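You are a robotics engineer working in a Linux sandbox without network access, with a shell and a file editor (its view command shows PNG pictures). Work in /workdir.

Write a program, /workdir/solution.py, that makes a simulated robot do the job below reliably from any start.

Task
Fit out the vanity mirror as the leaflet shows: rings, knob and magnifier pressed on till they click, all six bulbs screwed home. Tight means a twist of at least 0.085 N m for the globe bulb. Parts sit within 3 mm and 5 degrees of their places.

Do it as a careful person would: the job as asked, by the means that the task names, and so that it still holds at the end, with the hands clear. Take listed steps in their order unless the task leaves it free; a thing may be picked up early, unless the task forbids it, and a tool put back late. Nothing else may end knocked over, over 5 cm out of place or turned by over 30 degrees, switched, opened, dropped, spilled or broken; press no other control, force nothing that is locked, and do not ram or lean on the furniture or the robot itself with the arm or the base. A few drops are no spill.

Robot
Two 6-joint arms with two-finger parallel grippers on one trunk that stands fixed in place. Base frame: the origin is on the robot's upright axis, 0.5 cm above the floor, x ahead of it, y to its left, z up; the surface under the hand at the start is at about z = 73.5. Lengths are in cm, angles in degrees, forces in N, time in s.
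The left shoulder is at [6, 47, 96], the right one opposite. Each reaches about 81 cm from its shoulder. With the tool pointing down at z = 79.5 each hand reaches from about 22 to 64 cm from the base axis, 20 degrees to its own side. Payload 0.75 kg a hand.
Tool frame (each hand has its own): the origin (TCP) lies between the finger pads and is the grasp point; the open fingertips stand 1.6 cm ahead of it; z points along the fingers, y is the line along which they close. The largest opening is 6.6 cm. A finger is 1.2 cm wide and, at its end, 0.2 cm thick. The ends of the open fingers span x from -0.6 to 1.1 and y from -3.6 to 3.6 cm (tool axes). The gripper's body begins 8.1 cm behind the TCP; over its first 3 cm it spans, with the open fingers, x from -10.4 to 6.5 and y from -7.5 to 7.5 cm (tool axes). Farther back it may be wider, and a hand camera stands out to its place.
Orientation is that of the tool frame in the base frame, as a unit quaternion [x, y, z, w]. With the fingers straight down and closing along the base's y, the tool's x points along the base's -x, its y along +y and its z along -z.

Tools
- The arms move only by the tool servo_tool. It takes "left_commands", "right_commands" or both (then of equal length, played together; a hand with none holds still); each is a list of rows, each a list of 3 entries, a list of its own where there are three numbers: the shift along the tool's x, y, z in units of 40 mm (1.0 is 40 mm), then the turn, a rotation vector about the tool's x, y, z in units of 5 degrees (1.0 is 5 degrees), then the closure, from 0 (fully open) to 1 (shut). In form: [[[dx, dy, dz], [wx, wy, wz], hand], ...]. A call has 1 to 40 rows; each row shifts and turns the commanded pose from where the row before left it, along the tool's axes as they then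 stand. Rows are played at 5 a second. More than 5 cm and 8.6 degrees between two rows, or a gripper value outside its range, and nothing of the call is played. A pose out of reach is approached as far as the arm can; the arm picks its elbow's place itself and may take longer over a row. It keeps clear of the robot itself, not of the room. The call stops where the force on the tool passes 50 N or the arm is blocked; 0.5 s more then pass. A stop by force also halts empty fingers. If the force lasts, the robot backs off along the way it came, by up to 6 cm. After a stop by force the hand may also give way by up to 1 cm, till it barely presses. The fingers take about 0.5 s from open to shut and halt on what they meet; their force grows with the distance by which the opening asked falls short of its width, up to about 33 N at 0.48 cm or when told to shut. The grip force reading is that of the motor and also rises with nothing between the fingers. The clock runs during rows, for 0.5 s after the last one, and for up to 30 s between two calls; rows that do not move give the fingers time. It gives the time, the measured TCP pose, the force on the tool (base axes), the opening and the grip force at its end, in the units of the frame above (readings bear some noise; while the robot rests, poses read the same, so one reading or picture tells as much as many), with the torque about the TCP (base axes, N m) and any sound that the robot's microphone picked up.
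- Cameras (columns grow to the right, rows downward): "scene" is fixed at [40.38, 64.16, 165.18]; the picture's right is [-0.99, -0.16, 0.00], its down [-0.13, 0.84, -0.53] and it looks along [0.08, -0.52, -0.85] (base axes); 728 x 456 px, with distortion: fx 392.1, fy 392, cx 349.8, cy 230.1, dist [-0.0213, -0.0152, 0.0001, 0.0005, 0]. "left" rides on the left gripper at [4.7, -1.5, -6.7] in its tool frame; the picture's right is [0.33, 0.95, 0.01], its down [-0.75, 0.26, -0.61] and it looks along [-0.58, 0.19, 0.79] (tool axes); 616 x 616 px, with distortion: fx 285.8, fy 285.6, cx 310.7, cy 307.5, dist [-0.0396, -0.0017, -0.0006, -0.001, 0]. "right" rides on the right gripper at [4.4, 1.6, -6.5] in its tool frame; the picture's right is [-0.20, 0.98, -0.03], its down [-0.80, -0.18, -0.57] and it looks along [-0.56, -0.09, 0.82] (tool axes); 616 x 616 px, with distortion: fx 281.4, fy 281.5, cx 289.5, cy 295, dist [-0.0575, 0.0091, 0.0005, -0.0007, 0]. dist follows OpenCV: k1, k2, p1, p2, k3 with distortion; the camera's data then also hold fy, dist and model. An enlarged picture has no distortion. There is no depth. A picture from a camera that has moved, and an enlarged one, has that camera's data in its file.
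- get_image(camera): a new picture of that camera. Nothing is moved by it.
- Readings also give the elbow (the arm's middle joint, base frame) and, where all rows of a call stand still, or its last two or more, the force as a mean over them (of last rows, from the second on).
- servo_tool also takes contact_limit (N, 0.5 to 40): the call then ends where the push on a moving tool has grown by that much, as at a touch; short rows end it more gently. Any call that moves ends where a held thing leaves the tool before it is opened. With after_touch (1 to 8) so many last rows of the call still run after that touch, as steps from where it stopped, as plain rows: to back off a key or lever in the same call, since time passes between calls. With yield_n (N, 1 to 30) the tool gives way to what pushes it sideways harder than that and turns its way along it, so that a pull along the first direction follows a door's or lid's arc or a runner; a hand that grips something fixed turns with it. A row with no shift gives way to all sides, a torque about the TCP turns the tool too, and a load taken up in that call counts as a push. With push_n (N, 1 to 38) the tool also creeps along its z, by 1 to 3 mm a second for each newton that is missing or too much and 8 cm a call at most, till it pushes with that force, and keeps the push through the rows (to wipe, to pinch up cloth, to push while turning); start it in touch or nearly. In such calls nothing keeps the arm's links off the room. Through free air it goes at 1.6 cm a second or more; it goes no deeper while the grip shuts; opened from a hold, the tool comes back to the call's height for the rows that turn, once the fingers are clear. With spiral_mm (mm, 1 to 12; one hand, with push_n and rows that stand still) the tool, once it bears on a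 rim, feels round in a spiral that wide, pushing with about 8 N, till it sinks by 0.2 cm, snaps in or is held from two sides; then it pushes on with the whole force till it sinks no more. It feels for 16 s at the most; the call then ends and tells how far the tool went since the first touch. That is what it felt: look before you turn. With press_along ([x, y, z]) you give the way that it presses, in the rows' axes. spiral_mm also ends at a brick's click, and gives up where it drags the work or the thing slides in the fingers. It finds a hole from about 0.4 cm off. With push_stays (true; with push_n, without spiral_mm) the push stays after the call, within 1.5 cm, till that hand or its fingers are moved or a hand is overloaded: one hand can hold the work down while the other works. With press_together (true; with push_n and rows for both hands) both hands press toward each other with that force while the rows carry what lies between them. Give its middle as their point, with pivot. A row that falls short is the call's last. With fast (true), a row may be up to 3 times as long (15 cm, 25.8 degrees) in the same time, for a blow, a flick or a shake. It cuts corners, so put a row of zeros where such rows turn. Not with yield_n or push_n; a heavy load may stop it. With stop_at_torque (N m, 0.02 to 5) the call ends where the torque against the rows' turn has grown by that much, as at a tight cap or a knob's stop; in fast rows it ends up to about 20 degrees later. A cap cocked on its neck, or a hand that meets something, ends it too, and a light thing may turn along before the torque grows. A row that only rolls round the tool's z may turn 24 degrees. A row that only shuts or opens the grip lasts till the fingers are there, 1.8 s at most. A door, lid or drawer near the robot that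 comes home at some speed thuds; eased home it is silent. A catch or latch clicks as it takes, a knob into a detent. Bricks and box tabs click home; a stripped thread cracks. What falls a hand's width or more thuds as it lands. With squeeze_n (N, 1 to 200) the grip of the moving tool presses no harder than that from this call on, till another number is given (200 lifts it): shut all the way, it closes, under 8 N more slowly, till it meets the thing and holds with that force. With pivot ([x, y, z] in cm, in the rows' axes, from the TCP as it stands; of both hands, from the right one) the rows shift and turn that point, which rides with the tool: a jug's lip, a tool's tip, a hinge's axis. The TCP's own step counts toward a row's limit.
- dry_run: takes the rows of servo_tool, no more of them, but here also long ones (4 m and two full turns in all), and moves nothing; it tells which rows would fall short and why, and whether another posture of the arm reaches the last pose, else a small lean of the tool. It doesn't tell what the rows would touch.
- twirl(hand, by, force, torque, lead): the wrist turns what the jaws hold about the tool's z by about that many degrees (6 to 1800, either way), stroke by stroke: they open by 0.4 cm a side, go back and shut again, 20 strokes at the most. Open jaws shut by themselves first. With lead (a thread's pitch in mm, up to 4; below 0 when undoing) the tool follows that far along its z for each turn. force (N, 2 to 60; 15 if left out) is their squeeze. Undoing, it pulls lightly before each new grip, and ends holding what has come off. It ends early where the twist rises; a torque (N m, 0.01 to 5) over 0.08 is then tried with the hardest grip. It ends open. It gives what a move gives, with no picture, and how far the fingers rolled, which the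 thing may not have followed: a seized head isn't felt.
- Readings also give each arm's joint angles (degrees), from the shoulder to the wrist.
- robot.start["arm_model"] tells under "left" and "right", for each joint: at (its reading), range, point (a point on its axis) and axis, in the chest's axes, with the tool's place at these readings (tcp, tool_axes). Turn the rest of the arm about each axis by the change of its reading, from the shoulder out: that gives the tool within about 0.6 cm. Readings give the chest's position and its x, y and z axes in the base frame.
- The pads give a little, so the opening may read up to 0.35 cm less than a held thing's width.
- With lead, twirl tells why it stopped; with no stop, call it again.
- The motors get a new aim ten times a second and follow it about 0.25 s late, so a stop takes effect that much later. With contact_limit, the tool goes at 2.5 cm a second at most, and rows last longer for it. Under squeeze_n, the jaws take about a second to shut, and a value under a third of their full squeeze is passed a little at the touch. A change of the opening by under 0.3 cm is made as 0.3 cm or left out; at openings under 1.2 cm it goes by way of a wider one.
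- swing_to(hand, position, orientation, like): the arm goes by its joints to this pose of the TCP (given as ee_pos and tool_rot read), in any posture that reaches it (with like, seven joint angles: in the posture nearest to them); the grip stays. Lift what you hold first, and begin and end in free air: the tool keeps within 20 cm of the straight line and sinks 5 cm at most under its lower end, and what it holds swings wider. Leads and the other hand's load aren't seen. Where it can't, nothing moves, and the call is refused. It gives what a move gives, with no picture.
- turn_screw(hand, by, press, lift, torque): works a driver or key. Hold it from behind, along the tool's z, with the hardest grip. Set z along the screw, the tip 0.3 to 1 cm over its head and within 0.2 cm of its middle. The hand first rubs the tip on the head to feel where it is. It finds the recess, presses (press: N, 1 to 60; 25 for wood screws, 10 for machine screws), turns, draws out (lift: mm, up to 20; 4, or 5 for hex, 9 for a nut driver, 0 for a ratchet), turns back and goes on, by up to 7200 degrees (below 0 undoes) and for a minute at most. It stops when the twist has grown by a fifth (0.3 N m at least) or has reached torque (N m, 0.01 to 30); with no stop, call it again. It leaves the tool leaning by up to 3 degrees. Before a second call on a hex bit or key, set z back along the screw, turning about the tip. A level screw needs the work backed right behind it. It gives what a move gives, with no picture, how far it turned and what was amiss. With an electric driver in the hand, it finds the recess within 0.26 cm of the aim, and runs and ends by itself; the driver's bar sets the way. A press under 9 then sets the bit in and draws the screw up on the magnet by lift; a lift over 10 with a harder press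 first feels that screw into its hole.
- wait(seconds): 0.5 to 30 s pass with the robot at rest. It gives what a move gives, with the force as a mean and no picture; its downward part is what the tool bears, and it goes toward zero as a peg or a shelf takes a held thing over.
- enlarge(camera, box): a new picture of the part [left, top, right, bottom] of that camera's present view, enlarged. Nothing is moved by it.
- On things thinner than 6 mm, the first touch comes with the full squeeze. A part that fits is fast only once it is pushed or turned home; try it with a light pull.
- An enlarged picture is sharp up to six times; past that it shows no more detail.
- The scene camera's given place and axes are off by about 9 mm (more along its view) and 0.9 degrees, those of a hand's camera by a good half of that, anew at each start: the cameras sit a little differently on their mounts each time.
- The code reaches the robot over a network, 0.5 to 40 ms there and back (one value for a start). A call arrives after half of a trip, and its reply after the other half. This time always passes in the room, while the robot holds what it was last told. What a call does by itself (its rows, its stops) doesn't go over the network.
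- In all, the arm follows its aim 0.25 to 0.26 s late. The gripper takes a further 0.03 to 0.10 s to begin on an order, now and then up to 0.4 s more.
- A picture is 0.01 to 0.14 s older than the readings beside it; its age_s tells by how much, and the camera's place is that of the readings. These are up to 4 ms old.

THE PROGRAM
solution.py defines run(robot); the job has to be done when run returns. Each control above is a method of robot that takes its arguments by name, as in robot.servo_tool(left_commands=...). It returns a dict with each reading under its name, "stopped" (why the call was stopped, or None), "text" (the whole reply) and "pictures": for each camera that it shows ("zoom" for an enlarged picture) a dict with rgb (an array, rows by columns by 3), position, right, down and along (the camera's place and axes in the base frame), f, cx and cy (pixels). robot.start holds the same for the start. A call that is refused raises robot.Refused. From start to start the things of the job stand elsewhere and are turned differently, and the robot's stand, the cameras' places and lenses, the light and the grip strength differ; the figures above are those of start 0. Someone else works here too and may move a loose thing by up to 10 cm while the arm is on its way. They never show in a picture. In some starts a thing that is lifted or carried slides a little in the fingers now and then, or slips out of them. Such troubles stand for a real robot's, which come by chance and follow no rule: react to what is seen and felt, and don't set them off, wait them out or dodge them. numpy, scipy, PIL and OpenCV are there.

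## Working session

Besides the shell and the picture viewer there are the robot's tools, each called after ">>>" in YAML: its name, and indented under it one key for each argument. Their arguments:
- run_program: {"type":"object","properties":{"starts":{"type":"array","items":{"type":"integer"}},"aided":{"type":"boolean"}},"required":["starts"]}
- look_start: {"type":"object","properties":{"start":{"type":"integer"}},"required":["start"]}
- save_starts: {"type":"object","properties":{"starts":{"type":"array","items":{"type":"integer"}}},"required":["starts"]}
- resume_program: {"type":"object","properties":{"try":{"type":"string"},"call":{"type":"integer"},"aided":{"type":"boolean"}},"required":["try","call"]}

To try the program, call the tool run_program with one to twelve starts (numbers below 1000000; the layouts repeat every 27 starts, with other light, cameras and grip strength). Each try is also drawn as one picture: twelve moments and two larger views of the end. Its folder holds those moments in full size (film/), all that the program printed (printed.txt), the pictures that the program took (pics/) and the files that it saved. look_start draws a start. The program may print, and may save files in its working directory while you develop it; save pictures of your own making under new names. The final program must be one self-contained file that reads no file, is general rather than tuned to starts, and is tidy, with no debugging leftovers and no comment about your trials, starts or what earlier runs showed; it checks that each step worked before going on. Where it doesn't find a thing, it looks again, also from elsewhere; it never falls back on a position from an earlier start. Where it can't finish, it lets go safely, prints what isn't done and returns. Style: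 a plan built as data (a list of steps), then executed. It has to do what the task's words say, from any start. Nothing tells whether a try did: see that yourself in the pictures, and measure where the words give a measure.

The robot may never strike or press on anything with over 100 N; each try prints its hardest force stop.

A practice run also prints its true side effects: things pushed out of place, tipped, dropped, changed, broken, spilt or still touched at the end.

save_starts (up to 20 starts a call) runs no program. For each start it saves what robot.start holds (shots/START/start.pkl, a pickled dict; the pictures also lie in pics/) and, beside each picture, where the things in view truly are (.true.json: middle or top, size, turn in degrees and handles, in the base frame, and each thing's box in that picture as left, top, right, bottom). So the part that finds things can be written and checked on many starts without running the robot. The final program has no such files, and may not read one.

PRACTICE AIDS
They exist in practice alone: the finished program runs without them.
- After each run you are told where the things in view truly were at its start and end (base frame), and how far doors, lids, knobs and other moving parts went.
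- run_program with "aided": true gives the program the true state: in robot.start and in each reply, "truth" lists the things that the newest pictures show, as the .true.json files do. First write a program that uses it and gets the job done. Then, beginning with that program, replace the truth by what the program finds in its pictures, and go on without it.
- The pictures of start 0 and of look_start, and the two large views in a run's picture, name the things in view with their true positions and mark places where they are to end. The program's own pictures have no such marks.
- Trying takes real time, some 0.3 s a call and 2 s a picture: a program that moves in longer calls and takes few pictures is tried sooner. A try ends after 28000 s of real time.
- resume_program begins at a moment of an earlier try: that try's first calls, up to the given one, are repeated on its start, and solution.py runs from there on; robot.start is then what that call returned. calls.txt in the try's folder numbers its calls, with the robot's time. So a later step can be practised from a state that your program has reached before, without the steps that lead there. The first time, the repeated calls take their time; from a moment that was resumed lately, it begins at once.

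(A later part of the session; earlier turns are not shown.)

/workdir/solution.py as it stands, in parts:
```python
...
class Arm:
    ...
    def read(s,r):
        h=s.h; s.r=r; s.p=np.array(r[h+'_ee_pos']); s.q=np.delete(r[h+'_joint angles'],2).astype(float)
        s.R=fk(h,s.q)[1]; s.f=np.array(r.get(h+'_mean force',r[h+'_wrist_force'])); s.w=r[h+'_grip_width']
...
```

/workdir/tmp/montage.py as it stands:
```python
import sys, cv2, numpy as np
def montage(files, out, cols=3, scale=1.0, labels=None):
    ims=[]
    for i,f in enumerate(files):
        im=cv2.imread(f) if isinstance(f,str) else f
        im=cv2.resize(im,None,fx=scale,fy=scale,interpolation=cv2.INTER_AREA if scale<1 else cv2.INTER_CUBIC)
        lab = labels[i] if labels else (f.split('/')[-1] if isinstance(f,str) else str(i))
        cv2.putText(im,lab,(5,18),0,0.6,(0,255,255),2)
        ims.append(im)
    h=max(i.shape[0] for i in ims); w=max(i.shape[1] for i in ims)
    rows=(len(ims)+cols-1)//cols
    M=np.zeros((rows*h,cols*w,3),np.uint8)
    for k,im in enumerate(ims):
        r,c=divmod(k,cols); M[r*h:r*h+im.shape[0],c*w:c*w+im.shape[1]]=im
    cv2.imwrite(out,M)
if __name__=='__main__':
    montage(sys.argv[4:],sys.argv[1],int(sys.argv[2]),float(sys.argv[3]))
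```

```bash
cd /workdir
cat > src/a_base.py <<'E'
"""Fits out the vanity mirror: knob and magnifier, six trim rings, six bulbs.

Lengths are in cm, angles in degrees, forces in N. The hand cameras follow the mirror's edges to learn how
far each arm truly is from its readings, and every part is measured in the fingers before it is put on.
"""
import math
from dataclasses import dataclass

import cv2
import numpy as np
from scipy.spatial.transform import Rotation

# ---------------------------------------------------------------- geometry

SIDE = {"left": -1.0, "right": 1.0}
UPPER_ARM, ELBOW_OFFSET, FOREARM, HAND = 30.585, 11.227, 30.0, 19.97
TOOL_AXES = np.array([[0.0, 0.0, 1.0], [0.0, 1.0, 0.0], [-1.0, 0.0, 0.0]])
X, Y, Z = np.eye(3)


class Trouble(Exception):
    """A step did not work as planned."""


def norm(v):
    return float(np.linalg.norm(v))


def unit(v):
    return np.asarray(v, float) / max(norm(v), 1e-9)


def flat(v):
    return np.array([v[0], v[1], 0.0])


def heading(v):
    return math.degrees(math.atan2(v[1], v[0]))


def wrap(angle):
    return (angle + 180.0) % 360.0 - 180.0


def angle_between(a, b):
    return math.degrees(math.acos(np.clip(unit(a) @ unit(b), -1.0, 1.0)))


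def turn(vector):
    """Rotation matrix of a rotation vector in degrees."""
    return cv2.Rodrigues(np.radians(np.asarray(vector, float)))[0]


def turn_of(matrix):
    return Rotation.from_matrix(matrix).as_rotvec(degrees=True)


def turn_between(a, b):
    return turn(unit(np.cross(a, b)) * angle_between(a, b))


@dataclass
class Pose:
    R: np.ndarray
    p: np.ndarray

    def __matmul__(self, other):
        return Pose(self.R @ other.R, self.R @ other.p + self.p)

    def __call__(self, points):
        return np.asarray(points, float) @ self.R.T + self.p

    def inverse(self):
        return Pose(self.R.T, -self.R.T @ self.p)

    def shifted(self, by):
        return Pose(self.R, self.p + by)

    def nudged(self, step):
        """Shifted by step[:3] and turned about its own origin by step[3:]."""
        return Pose(turn(step[3:]) @ self.R, self.p + step[:3])

    def step_to(self, other):
        return np.r_[other.p - self.p, turn_of(other.R @ self.R.T)]


def upright(position, yaw=0.0):
    return Pose(turn(Z * yaw), np.array(position, float))


def shoulder(hand):
    return np.array([6.0, -47.0 * SIDE[hand], 96.0])


def links(hand, q):
    """Tool pose, and a point on and the direction of each joint's axis."""
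    s, root = SIDE[hand], shoulder(hand)
    waist = turn(Z * s * q[0])
    elbow = root + waist @ turn(Y * (q[1] + ELBOW_OFFSET)) @ (Z * UPPER_ARM)
    forearm = waist @ turn(Y * (q[1] + q[2] - 90.0))
    wrist = elbow + forearm[:, 0] * FOREARM
    rolled = forearm @ turn(X * s * q[3])
    flange = rolled @ turn(Y * q[4]) @ turn(X * s * q[5])
    points = np.array([root, root, elbow, wrist, wrist, wrist])
    axes = np.array([s * Z, waist[:, 1], waist[:, 1], s * forearm[:, 0], rolled[:, 1], s * flange[:, 0]])
    return Pose(flange @ TOOL_AXES, wrist + flange[:, 0] * HAND), points, axes


def forward(hand, q):
    return links(hand, q)[0]


def jacobian(hand, q):
    """Tool shift and turn for one degree of each joint."""
    tool, points, axes = links(hand, q)
    return np.c_[np.radians(np.cross(axes, tool.p - points)), axes].T


def inverse(hand, tool, near):
    """Joint angles of a tool pose, on the wrist's branch nearest to `near`; None if out of reach."""
    s = SIDE[hand]
    wrist = tool.p - tool.R[:, 2] * HAND - shoulder(hand)
    span = norm(wrist)
    if not 12.0 < span < UPPER_ARM + FOREARM - 0.05:
        return None
    rise = math.degrees(math.asin(wrist[2] / span))
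    upper = math.degrees(math.acos((UPPER_ARM ** 2 + span ** 2 - FOREARM ** 2) / (2 * UPPER_ARM * span)))
    fore = math.degrees(math.acos((FOREARM ** 2 + span ** 2 - UPPER_ARM ** 2) / (2 * FOREARM * span)))
    lift, pitch = 90.0 - rise - upper - ELBOW_OFFSET, fore - rise
    rest = (turn(Z * heading(wrist)) @ turn(Y * pitch)).T @ tool.R @ TOOL_AXES.T
    bend = math.degrees(math.acos(np.clip(rest[0, 0], -1.0, 1.0)))
    roll = math.degrees(math.atan2(rest[1, 0], -rest[2, 0]))
    if abs(wrap(roll - s * near[3])) > 90.0:
        roll, bend = wrap(roll + 180.0), -bend
    last = (turn(X * roll) @ turn(Y * bend)).T @ rest
    spin = math.degrees(math.atan2(last[2, 1], last[1, 1]))
    return np.array([s * heading(wrist), lift, pitch + 90.0 - lift, s * roll, bend, s * spin])


def leaning(hand, position, lean=0.0, roll=0.0, aside=0.0):
    """Tool pose that points down and by `lean` away from the shoulder (turned `aside`), rolled about its z."""
    away = heading(np.asarray(position) - shoulder(hand)) + aside
    return Pose(turn(Z * away) @ turn(Y * (90.0 - lean)) @ TOOL_AXES @ turn(Z * roll), np.array(position, float))
E
cat > src/b_vision.py <<'E'


# ---------------------------------------------------------------- pictures and edge fitting

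GREY = np.array([0.33, 0.34, 0.33])
RED, GREEN, BLUE = np.eye(3)


class View:
    """A picture with its lens and the pose of its camera."""

    def __init__(self, picture, pose):
        self.pose = pose
        self.image = cv2.GaussianBlur(np.asarray(picture["rgb"], np.float32), (0, 0), 0.7)
        self.size = np.array(self.image.shape[1::-1])
        self.focal = np.array([picture["f"], picture.get("fy", picture["f"])], float)
        self.centre = np.array([picture["cx"], picture["cy"]], float)
        self.dist = np.array(picture.get("dist", np.zeros(5)), float)
        self.covered = np.zeros(self.image.shape[:2], np.uint8)

    def depth(self, points):
        return (np.asarray(points) - self.pose.p) @ self.pose.R[:, 2]

    def project(self, points):
        local = (np.asarray(points, float) - self.pose.p) @ self.pose.R
        xy = local[..., :2] / np.maximum(local[..., 2:], 1e-2)
        x, y = xy[..., 0], xy[..., 1]
        r2 = np.minimum(x * x + y * y, 3.5)
        k1, k2, p1, p2, k3 = self.dist
        radial = 1.0 + r2 * (k1 + r2 * (k2 + r2 * k3))
        cx, cy = np.clip(x, -2.0, 2.0), np.clip(y, -2.0, 2.0)
        bent = np.stack([x * radial + 2 * p1 * cx * cy + p2 * (r2 + 2 * cx * cx),
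                         y * radial + 2 * p2 * cx * cy + p1 * (r2 + 2 * cy * cy)], -1)
        return np.clip(bent * self.focal + self.centre, -2e4, 2e4)

    def pixels_per_cm(self, point):
        return self.focal[0] / max(self.depth(point), 1.0)

    def sample(self, uv, image=None):
        uv = np.asarray(uv, np.float32)
        image = self.image if image is None else image
        count = uv.size // 2
        grid = np.zeros((count // 1000 + 1, 1000, 2), np.float32)
        grid.reshape(-1, 2)[:count] = uv.reshape(-1, 2)
        values = cv2.remap(image, grid, None, cv2.INTER_LINEAR, borderMode=cv2.BORDER_REPLICATE)
        return values.reshape(-1, *image.shape[2:])[:count].reshape(uv.shape[:-1] + image.shape[2:])

    def shows(self, uv):
        """Which pixels lie in the picture and are not marked as covered."""
        inside = np.all((uv > 4.0) & (uv < self.size - 5.0), axis=-1)
        return inside & (self.sample(uv, self.covered) == 0)

    def cover(self, points, margin=3):
        """Marks the convex body around these points as hiding what lies behind it."""
        points = np.asarray(points)
        points = points[self.depth(points) > 0.3]
        if len(points) >= 3:
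            hull = cv2.convexHull(np.round(self.project(points)).astype(np.int32))
            cv2.fillConvexPoly(self.covered, hull, 255)
            cv2.polylines(self.covered, [hull], True, 255, 2 * margin + 1)


@dataclass
class Contour:
    """Points of a body's edge with their normals in the picture. Along the normal `channel` rises;
    with either_way it may also fall."""
    points: np.ndarray
    normals: np.ndarray
    channel: np.ndarray
    weight: float = 1.0
    either_way: bool = False


def circle(radius, height, count=48):
    angles = np.linspace(0.0, 2.0 * np.pi, count, endpoint=False)
    return np.c_[radius * np.cos(angles), radius * np.sin(angles), np.full(count, height)]


def lathe(*profile, count=48):
    return np.concatenate([circle(radius, height, count) for radius, height in profile])


def segment(start, end, count):
    return np.asarray(start) + np.linspace(0.0, 1.0, count)[:, None] * (np.asarray(end) - start)


def outline(view, pose, points, channel, weight=1.0, either_way=False):
    """The contour around the convex hull of these points, as the view sees it."""
    world = pose(points)
    uv = view.project(world)
    if view.depth(world).min() < 1.0 or np.any(uv.max(0) < 0) or np.any(uv.min(0) > view.size):
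        return []
    hull = cv2.convexHull(uv.astype(np.float32), returnPoints=False)[:, 0]
    after = np.roll(hull, -1)
    sides = uv[after] - uv[hull]
    lengths = np.linalg.norm(sides, axis=1) + 1e-9
    ends = np.cumsum(lengths)
    count = int(np.clip(ends[-1] / 4.0, 16, 72))
    along = (np.arange(count) + 0.5) * ends[-1] / count
    k = np.searchsorted(ends, along)
    share = ((ends[k] - along) / lengths[k])[:, None]
    chosen = points[hull[k]] * share + points[after[k]] * (1.0 - share)
    normals = np.c_[sides[k, 1], -sides[k, 0]] / lengths[k, None]
    normals *= np.sign(np.sum(normals * (uv[hull[k]] - uv.mean(0))))
    return [Contour(chosen, normals, channel, weight, either_way)]


def curve(view, pose, points, outward, channel, weight=1.0, either_way=False):
    """The contour along a row of points, its normals on the side of `outward`."""
    world = pose(points)
    uv = view.project(world)
    tangent = np.gradient(uv, axis=0)
    normals = np.c_[tangent[:, 1], -tangent[:, 0]]
    normals /= np.linalg.norm(normals, axis=1, keepdims=True) + 1e-9
    beside = view.project(pose(points + 0.05 * np.asarray(outward))) - uv
    normals *= np.sign(np.sum(normals * beside, axis=1))[:, None]
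    ahead = view.depth(world) > 1.0
    return [Contour(points[ahead], normals[ahead], channel, weight, either_way)]


def gather(view, pose, contours):
    """Joins contours into arrays, leaving out the points that the view does not show."""
    contours = contours or [Contour(np.zeros((0, 3)), np.zeros((0, 2)), GREY)]
    counts = [len(c.points) for c in contours]
    columns = [np.concatenate([c.points for c in contours]), np.concatenate([c.normals for c in contours])]
    columns += [np.repeat([getattr(c, name) for c in contours], counts, axis=0)
                for name in ("channel", "weight", "either_way")]
    shown = view.shows(view.project(pose(columns[0])))
    return [column[shown] for column in columns]


def find_edges(view, uv, normals, channel, either_way, reach):
    """For each point, how far along its normal the best edge lies, and whether there is one."""
    offsets = np.arange(-reach - 1.0, reach + 1.01, 0.5)
    values = np.einsum("ijk,ik->ij", view.sample(uv[:, None] + offsets[:, None] * normals[:, None]), channel)
    rise = values[:, 2:] - values[:, :-2]
    rise = np.where(either_way[:, None], np.abs(rise), rise)
    offsets = offsets[1:-1]
    peak = (rise[:, 1:-1] >= rise[:, :-2]) & (rise[:, 1:-1] >= rise[:, 2:])
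    merit = np.sqrt(np.maximum(rise[:, 1:-1], 0.0)) * peak * np.exp(-0.5 * (offsets[1:-1] / reach) ** 2)
    k, rows = merit.argmax(1) + 1, np.arange(len(uv))
    before, top, after = rise[rows, k - 1], rise[rows, k], rise[rows, k + 1]
    fine = np.clip((before - after) / np.minimum(before - 2.0 * top + after, -1e-6), -1.0, 1.0)
    return offsets[k] + 0.25 * fine, (top > 2.5) & peak[rows, k - 1]


def contrast(view, shape, pose, shifts, gap=2.0):
    """How well the shape's contours match the picture, for each of many small shifts of its pose."""
    points, normals, channel, weight, either_way = gather(view, pose, shape(view, pose))
    if len(points) < 8:
        return np.zeros(len(shifts))
    keep = np.linspace(0, len(points) - 1, min(len(points), 160)).astype(int)
    uv = view.project(pose(points[keep])[None] + shifts[:, None])
    step = view.sample(uv + gap * normals[keep]) - view.sample(uv - gap * normals[keep])
    rise = np.einsum("ijk,jk->ij", step, channel[keep])
    rise = np.where(either_way[keep], 0.5 * np.abs(rise), rise)
    return (np.tanh(rise / 25.0) * view.shows(uv)) @ weight[keep] / weight[keep].sum()


def best_shift(view, shape, pose, axes, span, gap=2.0):
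    """The pose, shifted along two axes by up to `span`, where the contours match best."""
    step = gap / view.pixels_per_cm(pose.p)
    marks = np.linspace(-span, span, 2 * int(np.clip(span / step, 1, 16)) + 1)
    shifts = np.stack(np.meshgrid(marks, marks), -1).reshape(-1, 2) @ np.asarray(axes)
    gap = max(gap, (marks[1] - marks[0]) * view.pixels_per_cm(pose.p))
    return pose.shifted(shifts[contrast(view, shape, pose, shifts, gap).argmax()])


@dataclass
class Fit:
    pose: Pose
    covariance: np.ndarray
    support: float
    matches: int


def fit_pose(view, shape, prior, covariance, reaches=(6, 4, 3, 2), start=None):
    """The pose near `prior` at which the contours of shape(view, pose) lie on the picture's edges."""
    stiffness = np.linalg.inv(covariance)
    step = np.zeros(6) if start is None else prior.step_to(start)
    for reach in reaches:
        pose = prior.nudged(step)
        points, normals, channel, weight, either_way = gather(view, pose, shape(view, pose))
        if len(points) < 8:
            return Fit(prior, covariance, 0.0, 0)
        uv = view.project(pose(points))
        offsets, found = find_edges(view, uv, normals, channel, either_way, reach)
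        edges = uv + offsets[:, None] * normals

        def misses(trial):
            return np.sum((view.project(prior.nudged(trial)(points)) - edges) * normals, axis=1)

        slopes = np.array([misses(step + 1e-3 * e) - misses(step) for e in np.eye(6)]).T * 1e3
        for scale in (0.5 * reach, 0.35 * reach, 0.25 * reach):
            miss = misses(step)
            trust = found * weight / 0.8 ** 2 / (1.0 + (miss / scale) ** 2) ** 2
            information = slopes.T @ (slopes * trust[:, None]) + stiffness
            step = step - np.linalg.solve(information, slopes.T @ (trust * miss) + stiffness @ step)
    on_edge = found & (np.abs(misses(step)) < 0.5 * reaches[-1])
    support = float(on_edge @ weight / weight.sum())
    return Fit(prior.nudged(step), np.linalg.inv(information), support, int(on_edge.sum()))


def spread(*deviations):
    return np.diag(np.square(np.concatenate([np.atleast_1d(d) for d in deviations]).astype(float)))
E
cat > src/c_shapes.py <<'E'


# ---------------------------------------------------------------- shapes

FULL_OPENING, TIP_AHEAD = 6.6, 1.6

# The mirror's frame lies in the middle of its top face; the pegs are on the side of negative y.
PLATE_HALF, PLATE_HEIGHT, PLATE_ROUNDING = (15.0, 13.5), 2.6, 0.3
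GLASS_X, GLASS_Y = 8.37, (-5.94, 12.8)
SOCKETS = [np.array([x, y, 0.0]) for x in (-11.7, 11.7) for y in (-7.56, 1.0, 9.56)]
SOCKET_RADIUS, SOCKET_HEIGHT = 1.0, 1.6
THICK_PEG, THIN_PEG, PEG_HEIGHT = np.array([-3.54, -9.56, 0.0]), np.array([4.24, -9.56, 0.0]), 1.0
SOCKET_BODY = lathe((SOCKET_RADIUS, 0.0), (SOCKET_RADIUS, SOCKET_HEIGHT))


def finger_corners(sign, opening):
    """The two corners of a fingertip, and the way their edges run for each cm toward the wrist."""
    face = sign * opening / 2.0
    near, far = np.array([0.945, face + sign * 0.02, TIP_AHEAD]), np.array([-0.095, face, TIP_AHEAD])
    return near, far, np.array([0.192, sign * 0.46, -1.0]), np.array([-0.341, sign * 0.09, -1.0])


def open_fingers(view, tool):
    contours = []
    for sign in (-1.0, 1.0):
        near, far, near_edge, far_edge = finger_corners(sign, FULL_OPENING)
        inside = np.array([0.0, sign * 3.9, 0.5])
        for points in (segment(near + 0.35 * near_edge, near + 2.6 * near_edge, 14),
                       segment(far + 0.35 * far_edge, far + 3.1 * far_edge, 14),
                       segment(0.65 * near + 0.35 * far, 0.12 * near + 0.88 * far, 6)):
            contours += curve(view, tool, points, points - inside, GREY)
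    return contours


def cover_fingers(view, tool, opening):
    for sign in (-1.0, 1.0):
        near, far, near_edge, far_edge = finger_corners(sign, opening)
        back = np.linspace(0.0, 9.0, 10)[:, None]
        view.cover(tool(np.r_[near + back * near_edge, far + back * far_edge]))
        knuckle = [[x, near[1] + sign * y, z] for x, y, z in
                   ((1.8, 0.3, -2.0), (1.9, 2.6, -2.0), (1.0, 4.2, -2.2), (2.4, 0.3, -6.0), (2.4, 4.0, -6.0),
                    (-2.5, 4.5, -6.0), (-2.5, 0.8, -6.0))]
        view.cover(tool(knuckle))


def plate_contours(view, pose):
    """The plate's rounded rim and the edges of its glass."""
    eye = pose.inverse()(view.pose.p)
    contours = []
    for axis, other in ((0, 1), (1, 0)):
        for sign in (-1.0, 1.0):
            outward, along = sign * np.eye(3)[axis], np.eye(3)[other]
            facing = eye @ outward > PLATE_HALF[axis]
            height = PLATE_ROUNDING - PLATE_HEIGHT if facing else -PLATE_ROUNDING
            core = outward * (PLATE_HALF[axis] - PLATE_ROUNDING) + Z * height
            grazing = unit(np.cross(along, eye - core))
            grazing *= np.sign(grazing @ outward)
            reach = along * (PLATE_HALF[other] - 1.0)
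            points = segment(core - reach, core + reach, 36) + PLATE_ROUNDING * grazing
            contours += curve(view, pose, points, grazing, -RED, 0.2 if facing else 0.7)
    corners = np.array([[x, y, 0.0] for x, y in ((-GLASS_X, GLASS_Y[0]), (GLASS_X, GLASS_Y[0]),
                                                 (GLASS_X, GLASS_Y[1]), (-GLASS_X, GLASS_Y[1]))])
    for start, end in zip(corners, np.roll(corners, -1, axis=0)):
        points = segment(start, end, 26)[1:-1]
        contours += curve(view, pose, points, np.cross(unit(end - start), Z), GREY, 0.5, either_way=True)
    return contours


def bare_mirror(view, pose):
    contours = plate_contours(view, pose)
    for socket in SOCKETS:
        contours += outline(view, pose, SOCKET_BODY + socket, BLUE)
    return contours
E
cat > tmp/k1.py <<'E'
import sys,pickle; sys.path.insert(0,'tmp')
for f in('a_base','b_vision','c_shapes'): exec(open(f'src/{f}.py').read())
np.set_printoptions(precision=2,suppress=True,linewidth=200)
from montage import montage
def campose(pic):
    u,_,vt=np.linalg.svd(np.array([pic['right'],pic['down'],pic['along']],float).T); return Pose(u@vt,np.array(pic['position'],float))
d=pickle.load(open('shots/25/start.pkl','rb'))
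L=[l for r in('006','007') for l in pickle.load(open(f'runs/{r}_start25/log.pkl','rb')) if 'pic' in l and (l['tag'] in('cal','other') or l['tag'].startswith(('sock','peg')) and l['tag'].endswith('full'))]
given={};mount={}
for h in SIDE:
    t=forward(h,np.delete(d['arm_model'][h]['at'],2)); t.p=np.array(d[h+'_ee_pos']); given[h]=t.inverse()@campose(d['pictures'][h])
    pic=dict(d['pictures'][h]); pic['rgb']=np.max([l['pic']['rgb'] for l in L if l['h']==h],0)
    v=View(pic,given[h]); I=upright([0,0,0]); st=best_shift(v,open_fingers,I,v.pose.R.T[:2],1.3,4)
    f=fit_pose(v,open_fingers,I,spread([.6]*3,[.3]*3),(12,8,5,3,2),st); mount[h]=f.pose.inverse()@given[h]; print(h,I.step_to(f.pose),f.support)
M=upright([40.4,-5.3,76.0],-96)
out=[];prev={h:np.zeros(6) for h in SIDE};ims=[]
for k,l in enumerate(L):
    h=l['h']; tool=campose(l['pic'])@given[h].inverse(); q=l['q'].copy()
    for _ in range(2):
        J=jacobian(h,q); W=np.diag([1/.01**2]*3+[1/.02**2]*3); q=q+np.linalg.solve(J.T@W@J+np.eye(6)/.05**2,J.T@W@forward(h,q).step_to(tool)+(l['q']-q)/.05**2)
    tool=forward(h,q)@upright([0,0,0]); g=tool@Pose(turn(prev[h][3:]),prev[h][:3])
    v=View(l['pic'],g@mount[h]); cover_fingers(v,g,l['w'])
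    st=best_shift(v,bare_mirror,M,[X,Y],1.5,3)
    f=fit_pose(v,bare_mirror,M,spread([1.5]*3,[2]*3),(14,10,8,6,4,3,2,2),st)
    true=M@f.pose.inverse()@g; e=tool.inverse()@true; 
    if f.support>.6: prev[h]=np.r_[e.p,turn_of(e.R)]
    print(k,h,round(f.support,2),f.matches,tool.step_to(true),q); out.append((h,q,true,f.support,l['qc']-q,f.covariance,k,M@f.pose.inverse()@v.pose))
    im=l['pic']['rgb'][...,::-1].copy(); im[v.covered>0]//=2; im[...,0][v.covered>0]+=60
    for u in v.project(f.pose(gather(v,f.pose,bare_mirror(v,f.pose))[0])): cv2.circle(im,(int(u[0]+.5),int(u[1]+.5)),1,(0,0,255),-1)
    ims.append(im)
montage([ims[i] for i in(0,9,19)],'tmp/m0.png',3,1)
pickle.dump([(h,q,t.R,t.p,s,dq,c,k,cp.R,cp.p) for h,q,t,s,dq,c,k,cp in out],open('tmp/k1.pkl','wb'))
E
time python3 tmp/k1.py | cut -c1-130
```

```text
left [ 0.2  -0.08 -0.17 -0.04 -0.17  0.29] 1.0
right [-0.14  0.51 -0.32 -0.45  0.05  1.13] 0.8088235294117647
0 left 0.66 188 [ 1.41  0.35  0.35 -0.51  3.24 -0.04] [57.9  28.92 59.11 -0.06 91.59  0.2 ]
1 left 0.7 187 [ 0.84  0.36 -0.1  -0.94  2.18  0.49] [57.96 31.4  73.39 -0.08 74.27  0.13]
2 left 0.73 177 [ 0.72  0.29 -0.14 -0.83  1.79  0.68] [57.97 35.45 78.21 -0.07 65.36  0.13]
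3 left 0.64 145 [ 0.53  0.21  0.75 -0.14  3.36  0.88] [57.95 35.71 78.23 -0.07 65.43 39.7 ]
4 left 0.73 219 [ 0.52  0.23  0.03 -0.3   0.83  0.81] [ 58.01  35.98  78.23  -0.3   65.56 -39.69]
5 left 0.64 169 [ 0.78  0.34 -0.01 -0.39  1.55  1.11] [ 58.02  26.25 103.16  -0.12  27.16  -0.51]
6 left 0.78 268 [ 0.9   0.45 -0.04 -0.18  0.84  1.34] [ 57.94  22.14 117.98  -2.92  -3.52   2.67]
7 left 0.64 122 [ 0.93  0.16 -0.11 -0.25  2.49  0.82] [48.64 38.23 73.69  0.08 52.62 -0.09]
8 left 0.7 145 [ 0.98  0.3  -0.07 -0.34  2.24  1.07] [48.58 32.75 93.66  0.3  20.38 -0.49]
9 left 0.76 136 [ 0.69  0.31 -0.05 -0.64  1.64  0.63] [64.45 42.36 68.56 -0.62 43.96  0.47]
10 left 0.69 137 [ 0.86  0.41 -0.08 -0.43  1.44  0.81] [64.48 38.56 88.05 -1.58 10.32  1.52]
11 left 0.86 210 [ 0.49  0.08  0.09 -0.17  1.03  0.48] [56.75 40.31 52.45 -0.07 62.16 -0.04]
12 left 0.76 205 [ 0.89  0.35  0.09 -0.56  2.01  0.68] [ 53.12   9.39 107.41   0.08  54.31  -0.12]
13 right 0.59 183 [ 1.31  0.18  2.    2.03  5.5  -2.44] [50.06 10.05 87.14 -0.11 81.79  0.09]
14 right 0.65 188 [ 0.05 -0.17  0.7   3.01  2.35 -2.73] [50.03 15.6  99.11 -0.16 64.16  0.12]
15 right 0.63 173 [-0.   -0.06  0.69  2.75  1.99 -3.03] [ 50.02  21.36 103.21  -0.19  54.3    0.16]
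16 right 0.67 164 [ 0.16  0.2   0.85  2.03  1.9  -3.04] [ 50.06  21.74 103.21  -0.04  54.55  39.54]
17 right 0.51 155 [-0.06  0.13  0.87 -1.01  1.61 -3.12] [ 50.21  21.77 103.2   -0.24  54.57 -39.77]
18 right 0.72 196 [-0.08 -0.45  0.82  1.88  1.4  -3.25] [ 50.2   13.6  123.8   -0.2   18.7   -0.43]
19 right 0.75 282 [ 0.1  -0.88  0.64  1.79  1.24 -3.3 ] [ 50.21  10.97 137.33   0.59 -12.4   -0.8 ]
20 right 0.57 114 [ 0.18 -0.27  0.61  2.53  2.5  -2.68] [40.46 25.25 96.73  0.09 42.71 -0.15]
21 right 0.78 149 [-0.01 -0.67  0.73  2.23  1.09 -3.12] [ 40.38  21.39 113.11  -0.61  11.89   0.76]
22 right 0.72 127 [ 0.14 -0.49  0.85  2.49  2.34 -2.76] [59.23 25.99 98.5  -0.81 30.12  0.37]
23 right 0.69 134 [ 0.34 -0.83  0.71  2.09  1.96 -2.81] [ 59.2   24.91 113.11   2.4   -1.46  -2.8 ]
24 right 0.86 210 [-0.09 -0.21  1.02  1.88  1.74 -2.62] [50.62 23.79 84.56 -0.08 48.68 -0.2 ]
25 right 0.66 170 [ 0.03 -0.25  1.34  2.05  2.47 -2.06] [ 41.79  -4.9  124.74  -0.02  50.5   -0.02]
26 right 0.56 141 [ 0.32 -0.04  0.91  3.6   3.14 -3.18] [ 42.12  36.27  87.69  11.28  67.41 -13.24]
27 right 0.76 223 [ 0.26 -0.58  0.91  1.44  0.97 -3.63] [ 40.    19.48 127.58  57.51  17.58 -59.55]
28 right 0.56 113 [ 0.24 -0.04  0.18  5.61  1.22 -2.96] [ 49.54  44.26  72.23  12.1   73.44 -12.55]
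29 right 0.74 197 [ 0.38 -0.56  0.93  1.43  1.12 -3.51] [ 47.85  25.79 116.87  51.5   20.08 -51.84]
30 right 0.91 150 [ 0.3   0.21  1.31  1.03  1.88 -2.41] [53.9  61.35 38.79 12.13 88.47 -8.38]
31 right 0.72 127 [ 0.47 -0.47  1.02  1.7   1.63 -3.38] [ 52.77  34.91 100.47  40.39  24.51 -38.64]
32 right 0.72 105 [-0.72 -0.37  0.85  2.3  -0.16 -4.27] [ 40.55  20.42  91.41  27.42  38.65 -24.14]
33 right 0.72 105 [-0.76 -0.35  0.83  2.3  -0.25 -4.35] [ 40.55  20.42  91.41  27.42  38.65 -24.14]
34 right 0.73 107 [-0.74 -0.4   0.82  2.4  -0.22 -4.26] [ 40.55  20.42  91.41  27.42  38.65 -24.14]
35 right 0.72 106 [-0.74 -0.41  0.81  2.43 -0.22 -4.25] [ 40.55  20.42  91.41  27.42  38.65 -24.14]
real	0m2.190s
user	0m2.188s
sys	0m0.130s
```

View /workdir/tmp/m0.png

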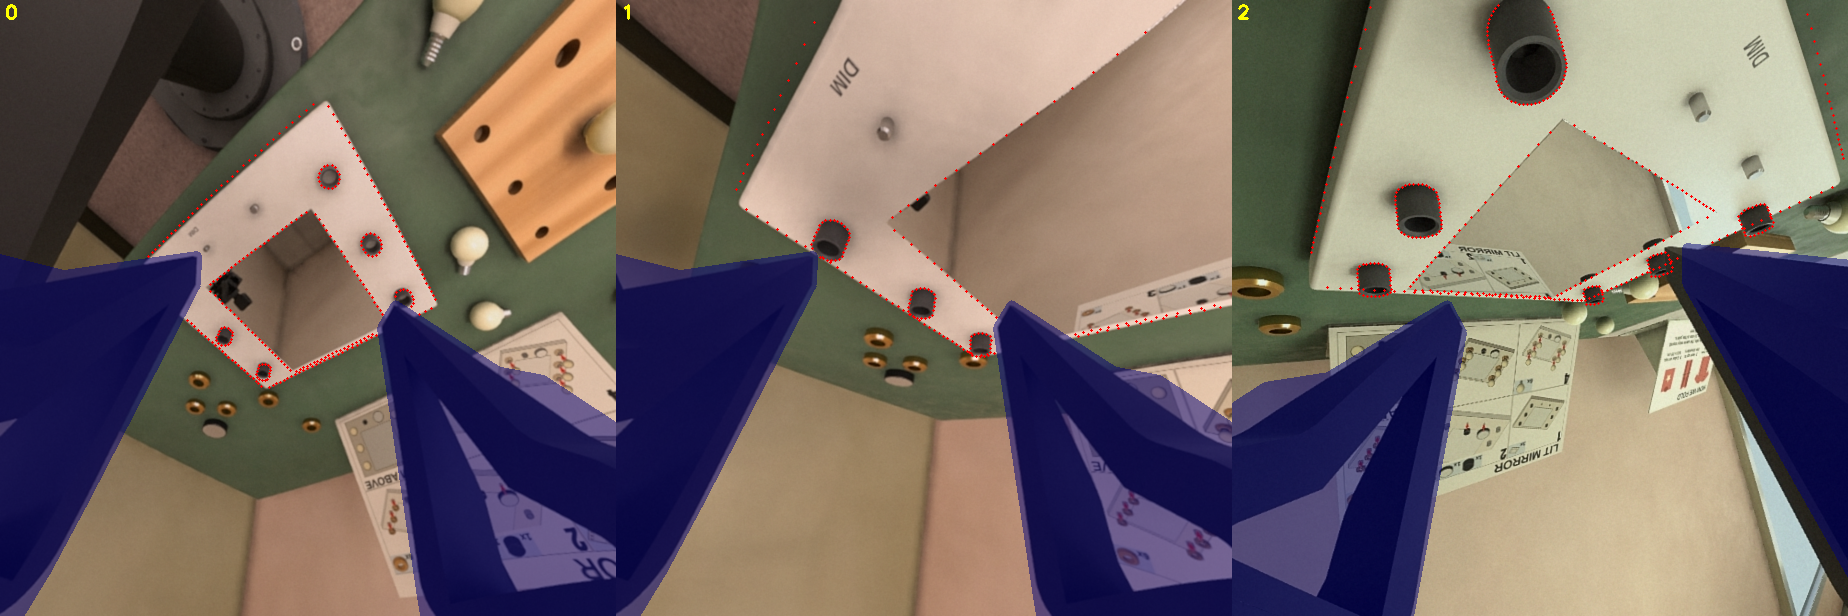

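```bash
cd /workdir; python3 - <<'E'
s=open('src/b_vision.py').read()
a=s.index("def best_shift"); b=s.index("@dataclass\nclass Fit")
s=s[:a]+'''def best_shift(view, shape, pose, axes, span, gap=2.0, depths=(0.0,)):
    """The pose, shifted along two axes by up to `span` and along the view by one of `depths`, where the
    contours match best."""
    scale = view.pixels_per_cm(pose.p)
    marks = np.linspace(-span, span, 2 * int(np.clip(span * scale / gap, 1, 16)) + 1)
    shifts = np.stack(np.meshgrid(marks, marks), -1).reshape(-1, 2) @ np.asarray(axes)
    shifts = np.concatenate([shifts + depth * unit(pose.p - view.pose.p) for depth in depths])
    gap = max(gap, (marks[1] - marks[0]) * scale)
    return pose.shifted(shifts[contrast(view, shape, pose, shifts, gap).argmax()])


'''+s[b:]
open('src/b_vision.py','w').write(s)
s=open('tmp/k1.py').read()
s=s.replace("1.3,4)","1.3,3,np.arange(-1.8,1.9,.3))")
open('tmp/k1.py','w').write(s)
E
cat > tmp/g3.py <<'E'
import sys,pickle; sys.path.insert(0,'tmp')
exec(open('tmp/k1.py').read().split("out=[]")[0])
K=pickle.load(open('tmp/k1.pkl','rb'))
names='sx y0 y1 y2 sr sh gx gy0 gy1 ph pr'.split(); G=np.array([11.7,-8.1,.45,9,1,1.6,8.37,-6.5,12.25,2.6,.3])
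def setG(G):
    g=dict(zip(names,G)); globals().update(SOCKETS=[np.array([s*g['sx'],g[y],0]) for s in(-1,1) for y in('y0','y1','y2')],SOCKET_BODY=lathe((g['sr'],0),(g['sr'],g['sh'])),GLASS_X=g['gx'],GLASS_Y=(g['gy0'],g['gy1']),PLATE_HEIGHT=g['ph'],PLATE_ROUNDING=g['pr'])
V=[];Ms=[]
for l,k in list(zip(L,K))[:33]:
    v=View(l['pic'],Pose(k[8],k[9])); cover_fingers(v,v.pose@mount[l['h']].inverse(),6.6); V.append(v); Ms.append(M@upright([0,.55,0]))
def pts(v,P):
    cs=bare_mirror(v,P); return np.concatenate([c.points for c in cs]),np.concatenate([c.normals for c in cs]),np.concatenate([[c.channel]*len(c.points) for c in cs if len(c.points)]),np.concatenate([[c.weight]*len(c.points) for c in cs]),np.concatenate([[c.either_way]*len(c.points) for c in cs]).astype(bool)
for it in range(8):
    A=np.eye(len(G))*1.;B=np.zeros(len(G));sup=[]
    for i,v in enumerate(V):
        setG(G); f=fit_pose(v,bare_mirror,Ms[i],spread([1]*3,[2]*3),(10,6,4,3,2) if it<3 else (3,2)); Ms[i]=P=f.pose; sup.append(f.support)
        p,n,ch,w,e=pts(v,P); uv=v.project(P(p)); o,ok=find_edges(v,uv,n,ch,e,5 if it<3 else 2); ok&=v.shows(uv); J=[]
        for d in np.eye(len(G)):
            setG(G+d*1e-4); p2=pts(v,P)[0]
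            J.append(np.clip(np.sum((v.project(P(p2))-uv)*n,1)/1e-4,-80,80) if len(p2)==len(p) else np.zeros(len(p)))
        for d in np.eye(6): J.append(np.sum((v.project(P.nudged(d*1e-4)(p))-uv)*n,1)/1e-4)
        J=np.array(J).T; wt=ok*w/(1+(o/(2 if it<3 else .6))**2)**2; H=J.T@(J*wt[:,None]); b=J.T@(wt*o); m=len(G); T=H[:m,m:]@np.linalg.inv(H[m:,m:]+1e-3*np.eye(6))
        A+=H[:m,:m]-T@H[m:,:m]; B+=b[:m]-T@b[m:]
    G=G+np.linalg.solve(A,B); print(dict(zip(names,G.round(3).tolist())),np.mean(sup).round(3),np.min(sup).round(2))
print(np.sqrt(np.diag(np.linalg.inv(A)))*10)
E
time python3 tmp/g3.py
```

```text
left [ 0.2  -0.08 -0.17 -0.04 -0.14  0.3 ] 1.0
right [-0.39  0.19  0.44 -0.13  0.06 -0.09] 1.0
{'sx': 11.61, 'y0': -8.019, 'y1': 0.479, 'y2': 8.989, 'sr': 0.993, 'sh': 1.58, 'gx': 8.306, 'gy0': -6.405, 'gy1': 12.216, 'ph': 2.402, 'pr': 0.377} 0.852 0.58
{'sx': 11.602, 'y0': -8.013, 'y1': 0.483, 'y2': 8.989, 'sr': 0.994, 'sh': 1.576, 'gx': 8.3, 'gy0': -6.393, 'gy1': 12.216, 'ph': 2.379, 'pr': 0.385} 0.923 0.57
{'sx': 11.602, 'y0': -8.012, 'y1': 0.483, 'y2': 8.988, 'sr': 0.994, 'sh': 1.575, 'gx': 8.301, 'gy0': -6.392, 'gy1': 12.216, 'ph': 2.38, 'pr': 0.385} 0.923 0.55
{'sx': 11.6, 'y0': -8.01, 'y1': 0.485, 'y2': 8.991, 'sr': 0.992, 'sh': 1.589, 'gx': 8.299, 'gy0': -6.39, 'gy1': 12.213, 'ph': 2.373, 'pr': 0.391} 0.923 0.56
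{'sx': 11.599, 'y0': -8.01, 'y1': 0.484, 'y2': 8.99, 'sr': 0.992, 'sh': 1.596, 'gx': 8.299, 'gy0': -6.391, 'gy1': 12.211, 'ph': 2.37, 'pr': 0.394} 0.921 0.56
{'sx': 11.599, 'y0': -8.01, 'y1': 0.484, 'y2': 8.991, 'sr': 0.992, 'sh': 1.599, 'gx': 8.299, 'gy0': -6.392, 'gy1': 12.21, 'ph': 2.37, 'pr': 0.394} 0.92 0.55
{'sx': 11.598, 'y0': -8.01, 'y1': 0.484, 'y2': 8.991, 'sr': 0.991, 'sh': 1.6, 'gx': 8.299, 'gy0': -6.392, 'gy1': 12.21, 'ph': 2.369, 'pr': 0.395} 0.919 0.55
{'sx': 11.599, 'y0': -8.01, 'y1': 0.485, 'y2': 8.991, 'sr': 0.992, 'sh': 1.6, 'gx': 8.299, 'gy0': -6.392, 'gy1': 12.21, 'ph': 2.369, 'pr': 0.394} 0.919 0.55
[0.04 0.06 0.08 0.1  0.02 0.06 0.06 0.08 0.14 0.42 0.16]
real	0m10.058s
user	0m10.310s
sys	0m0.164s
```

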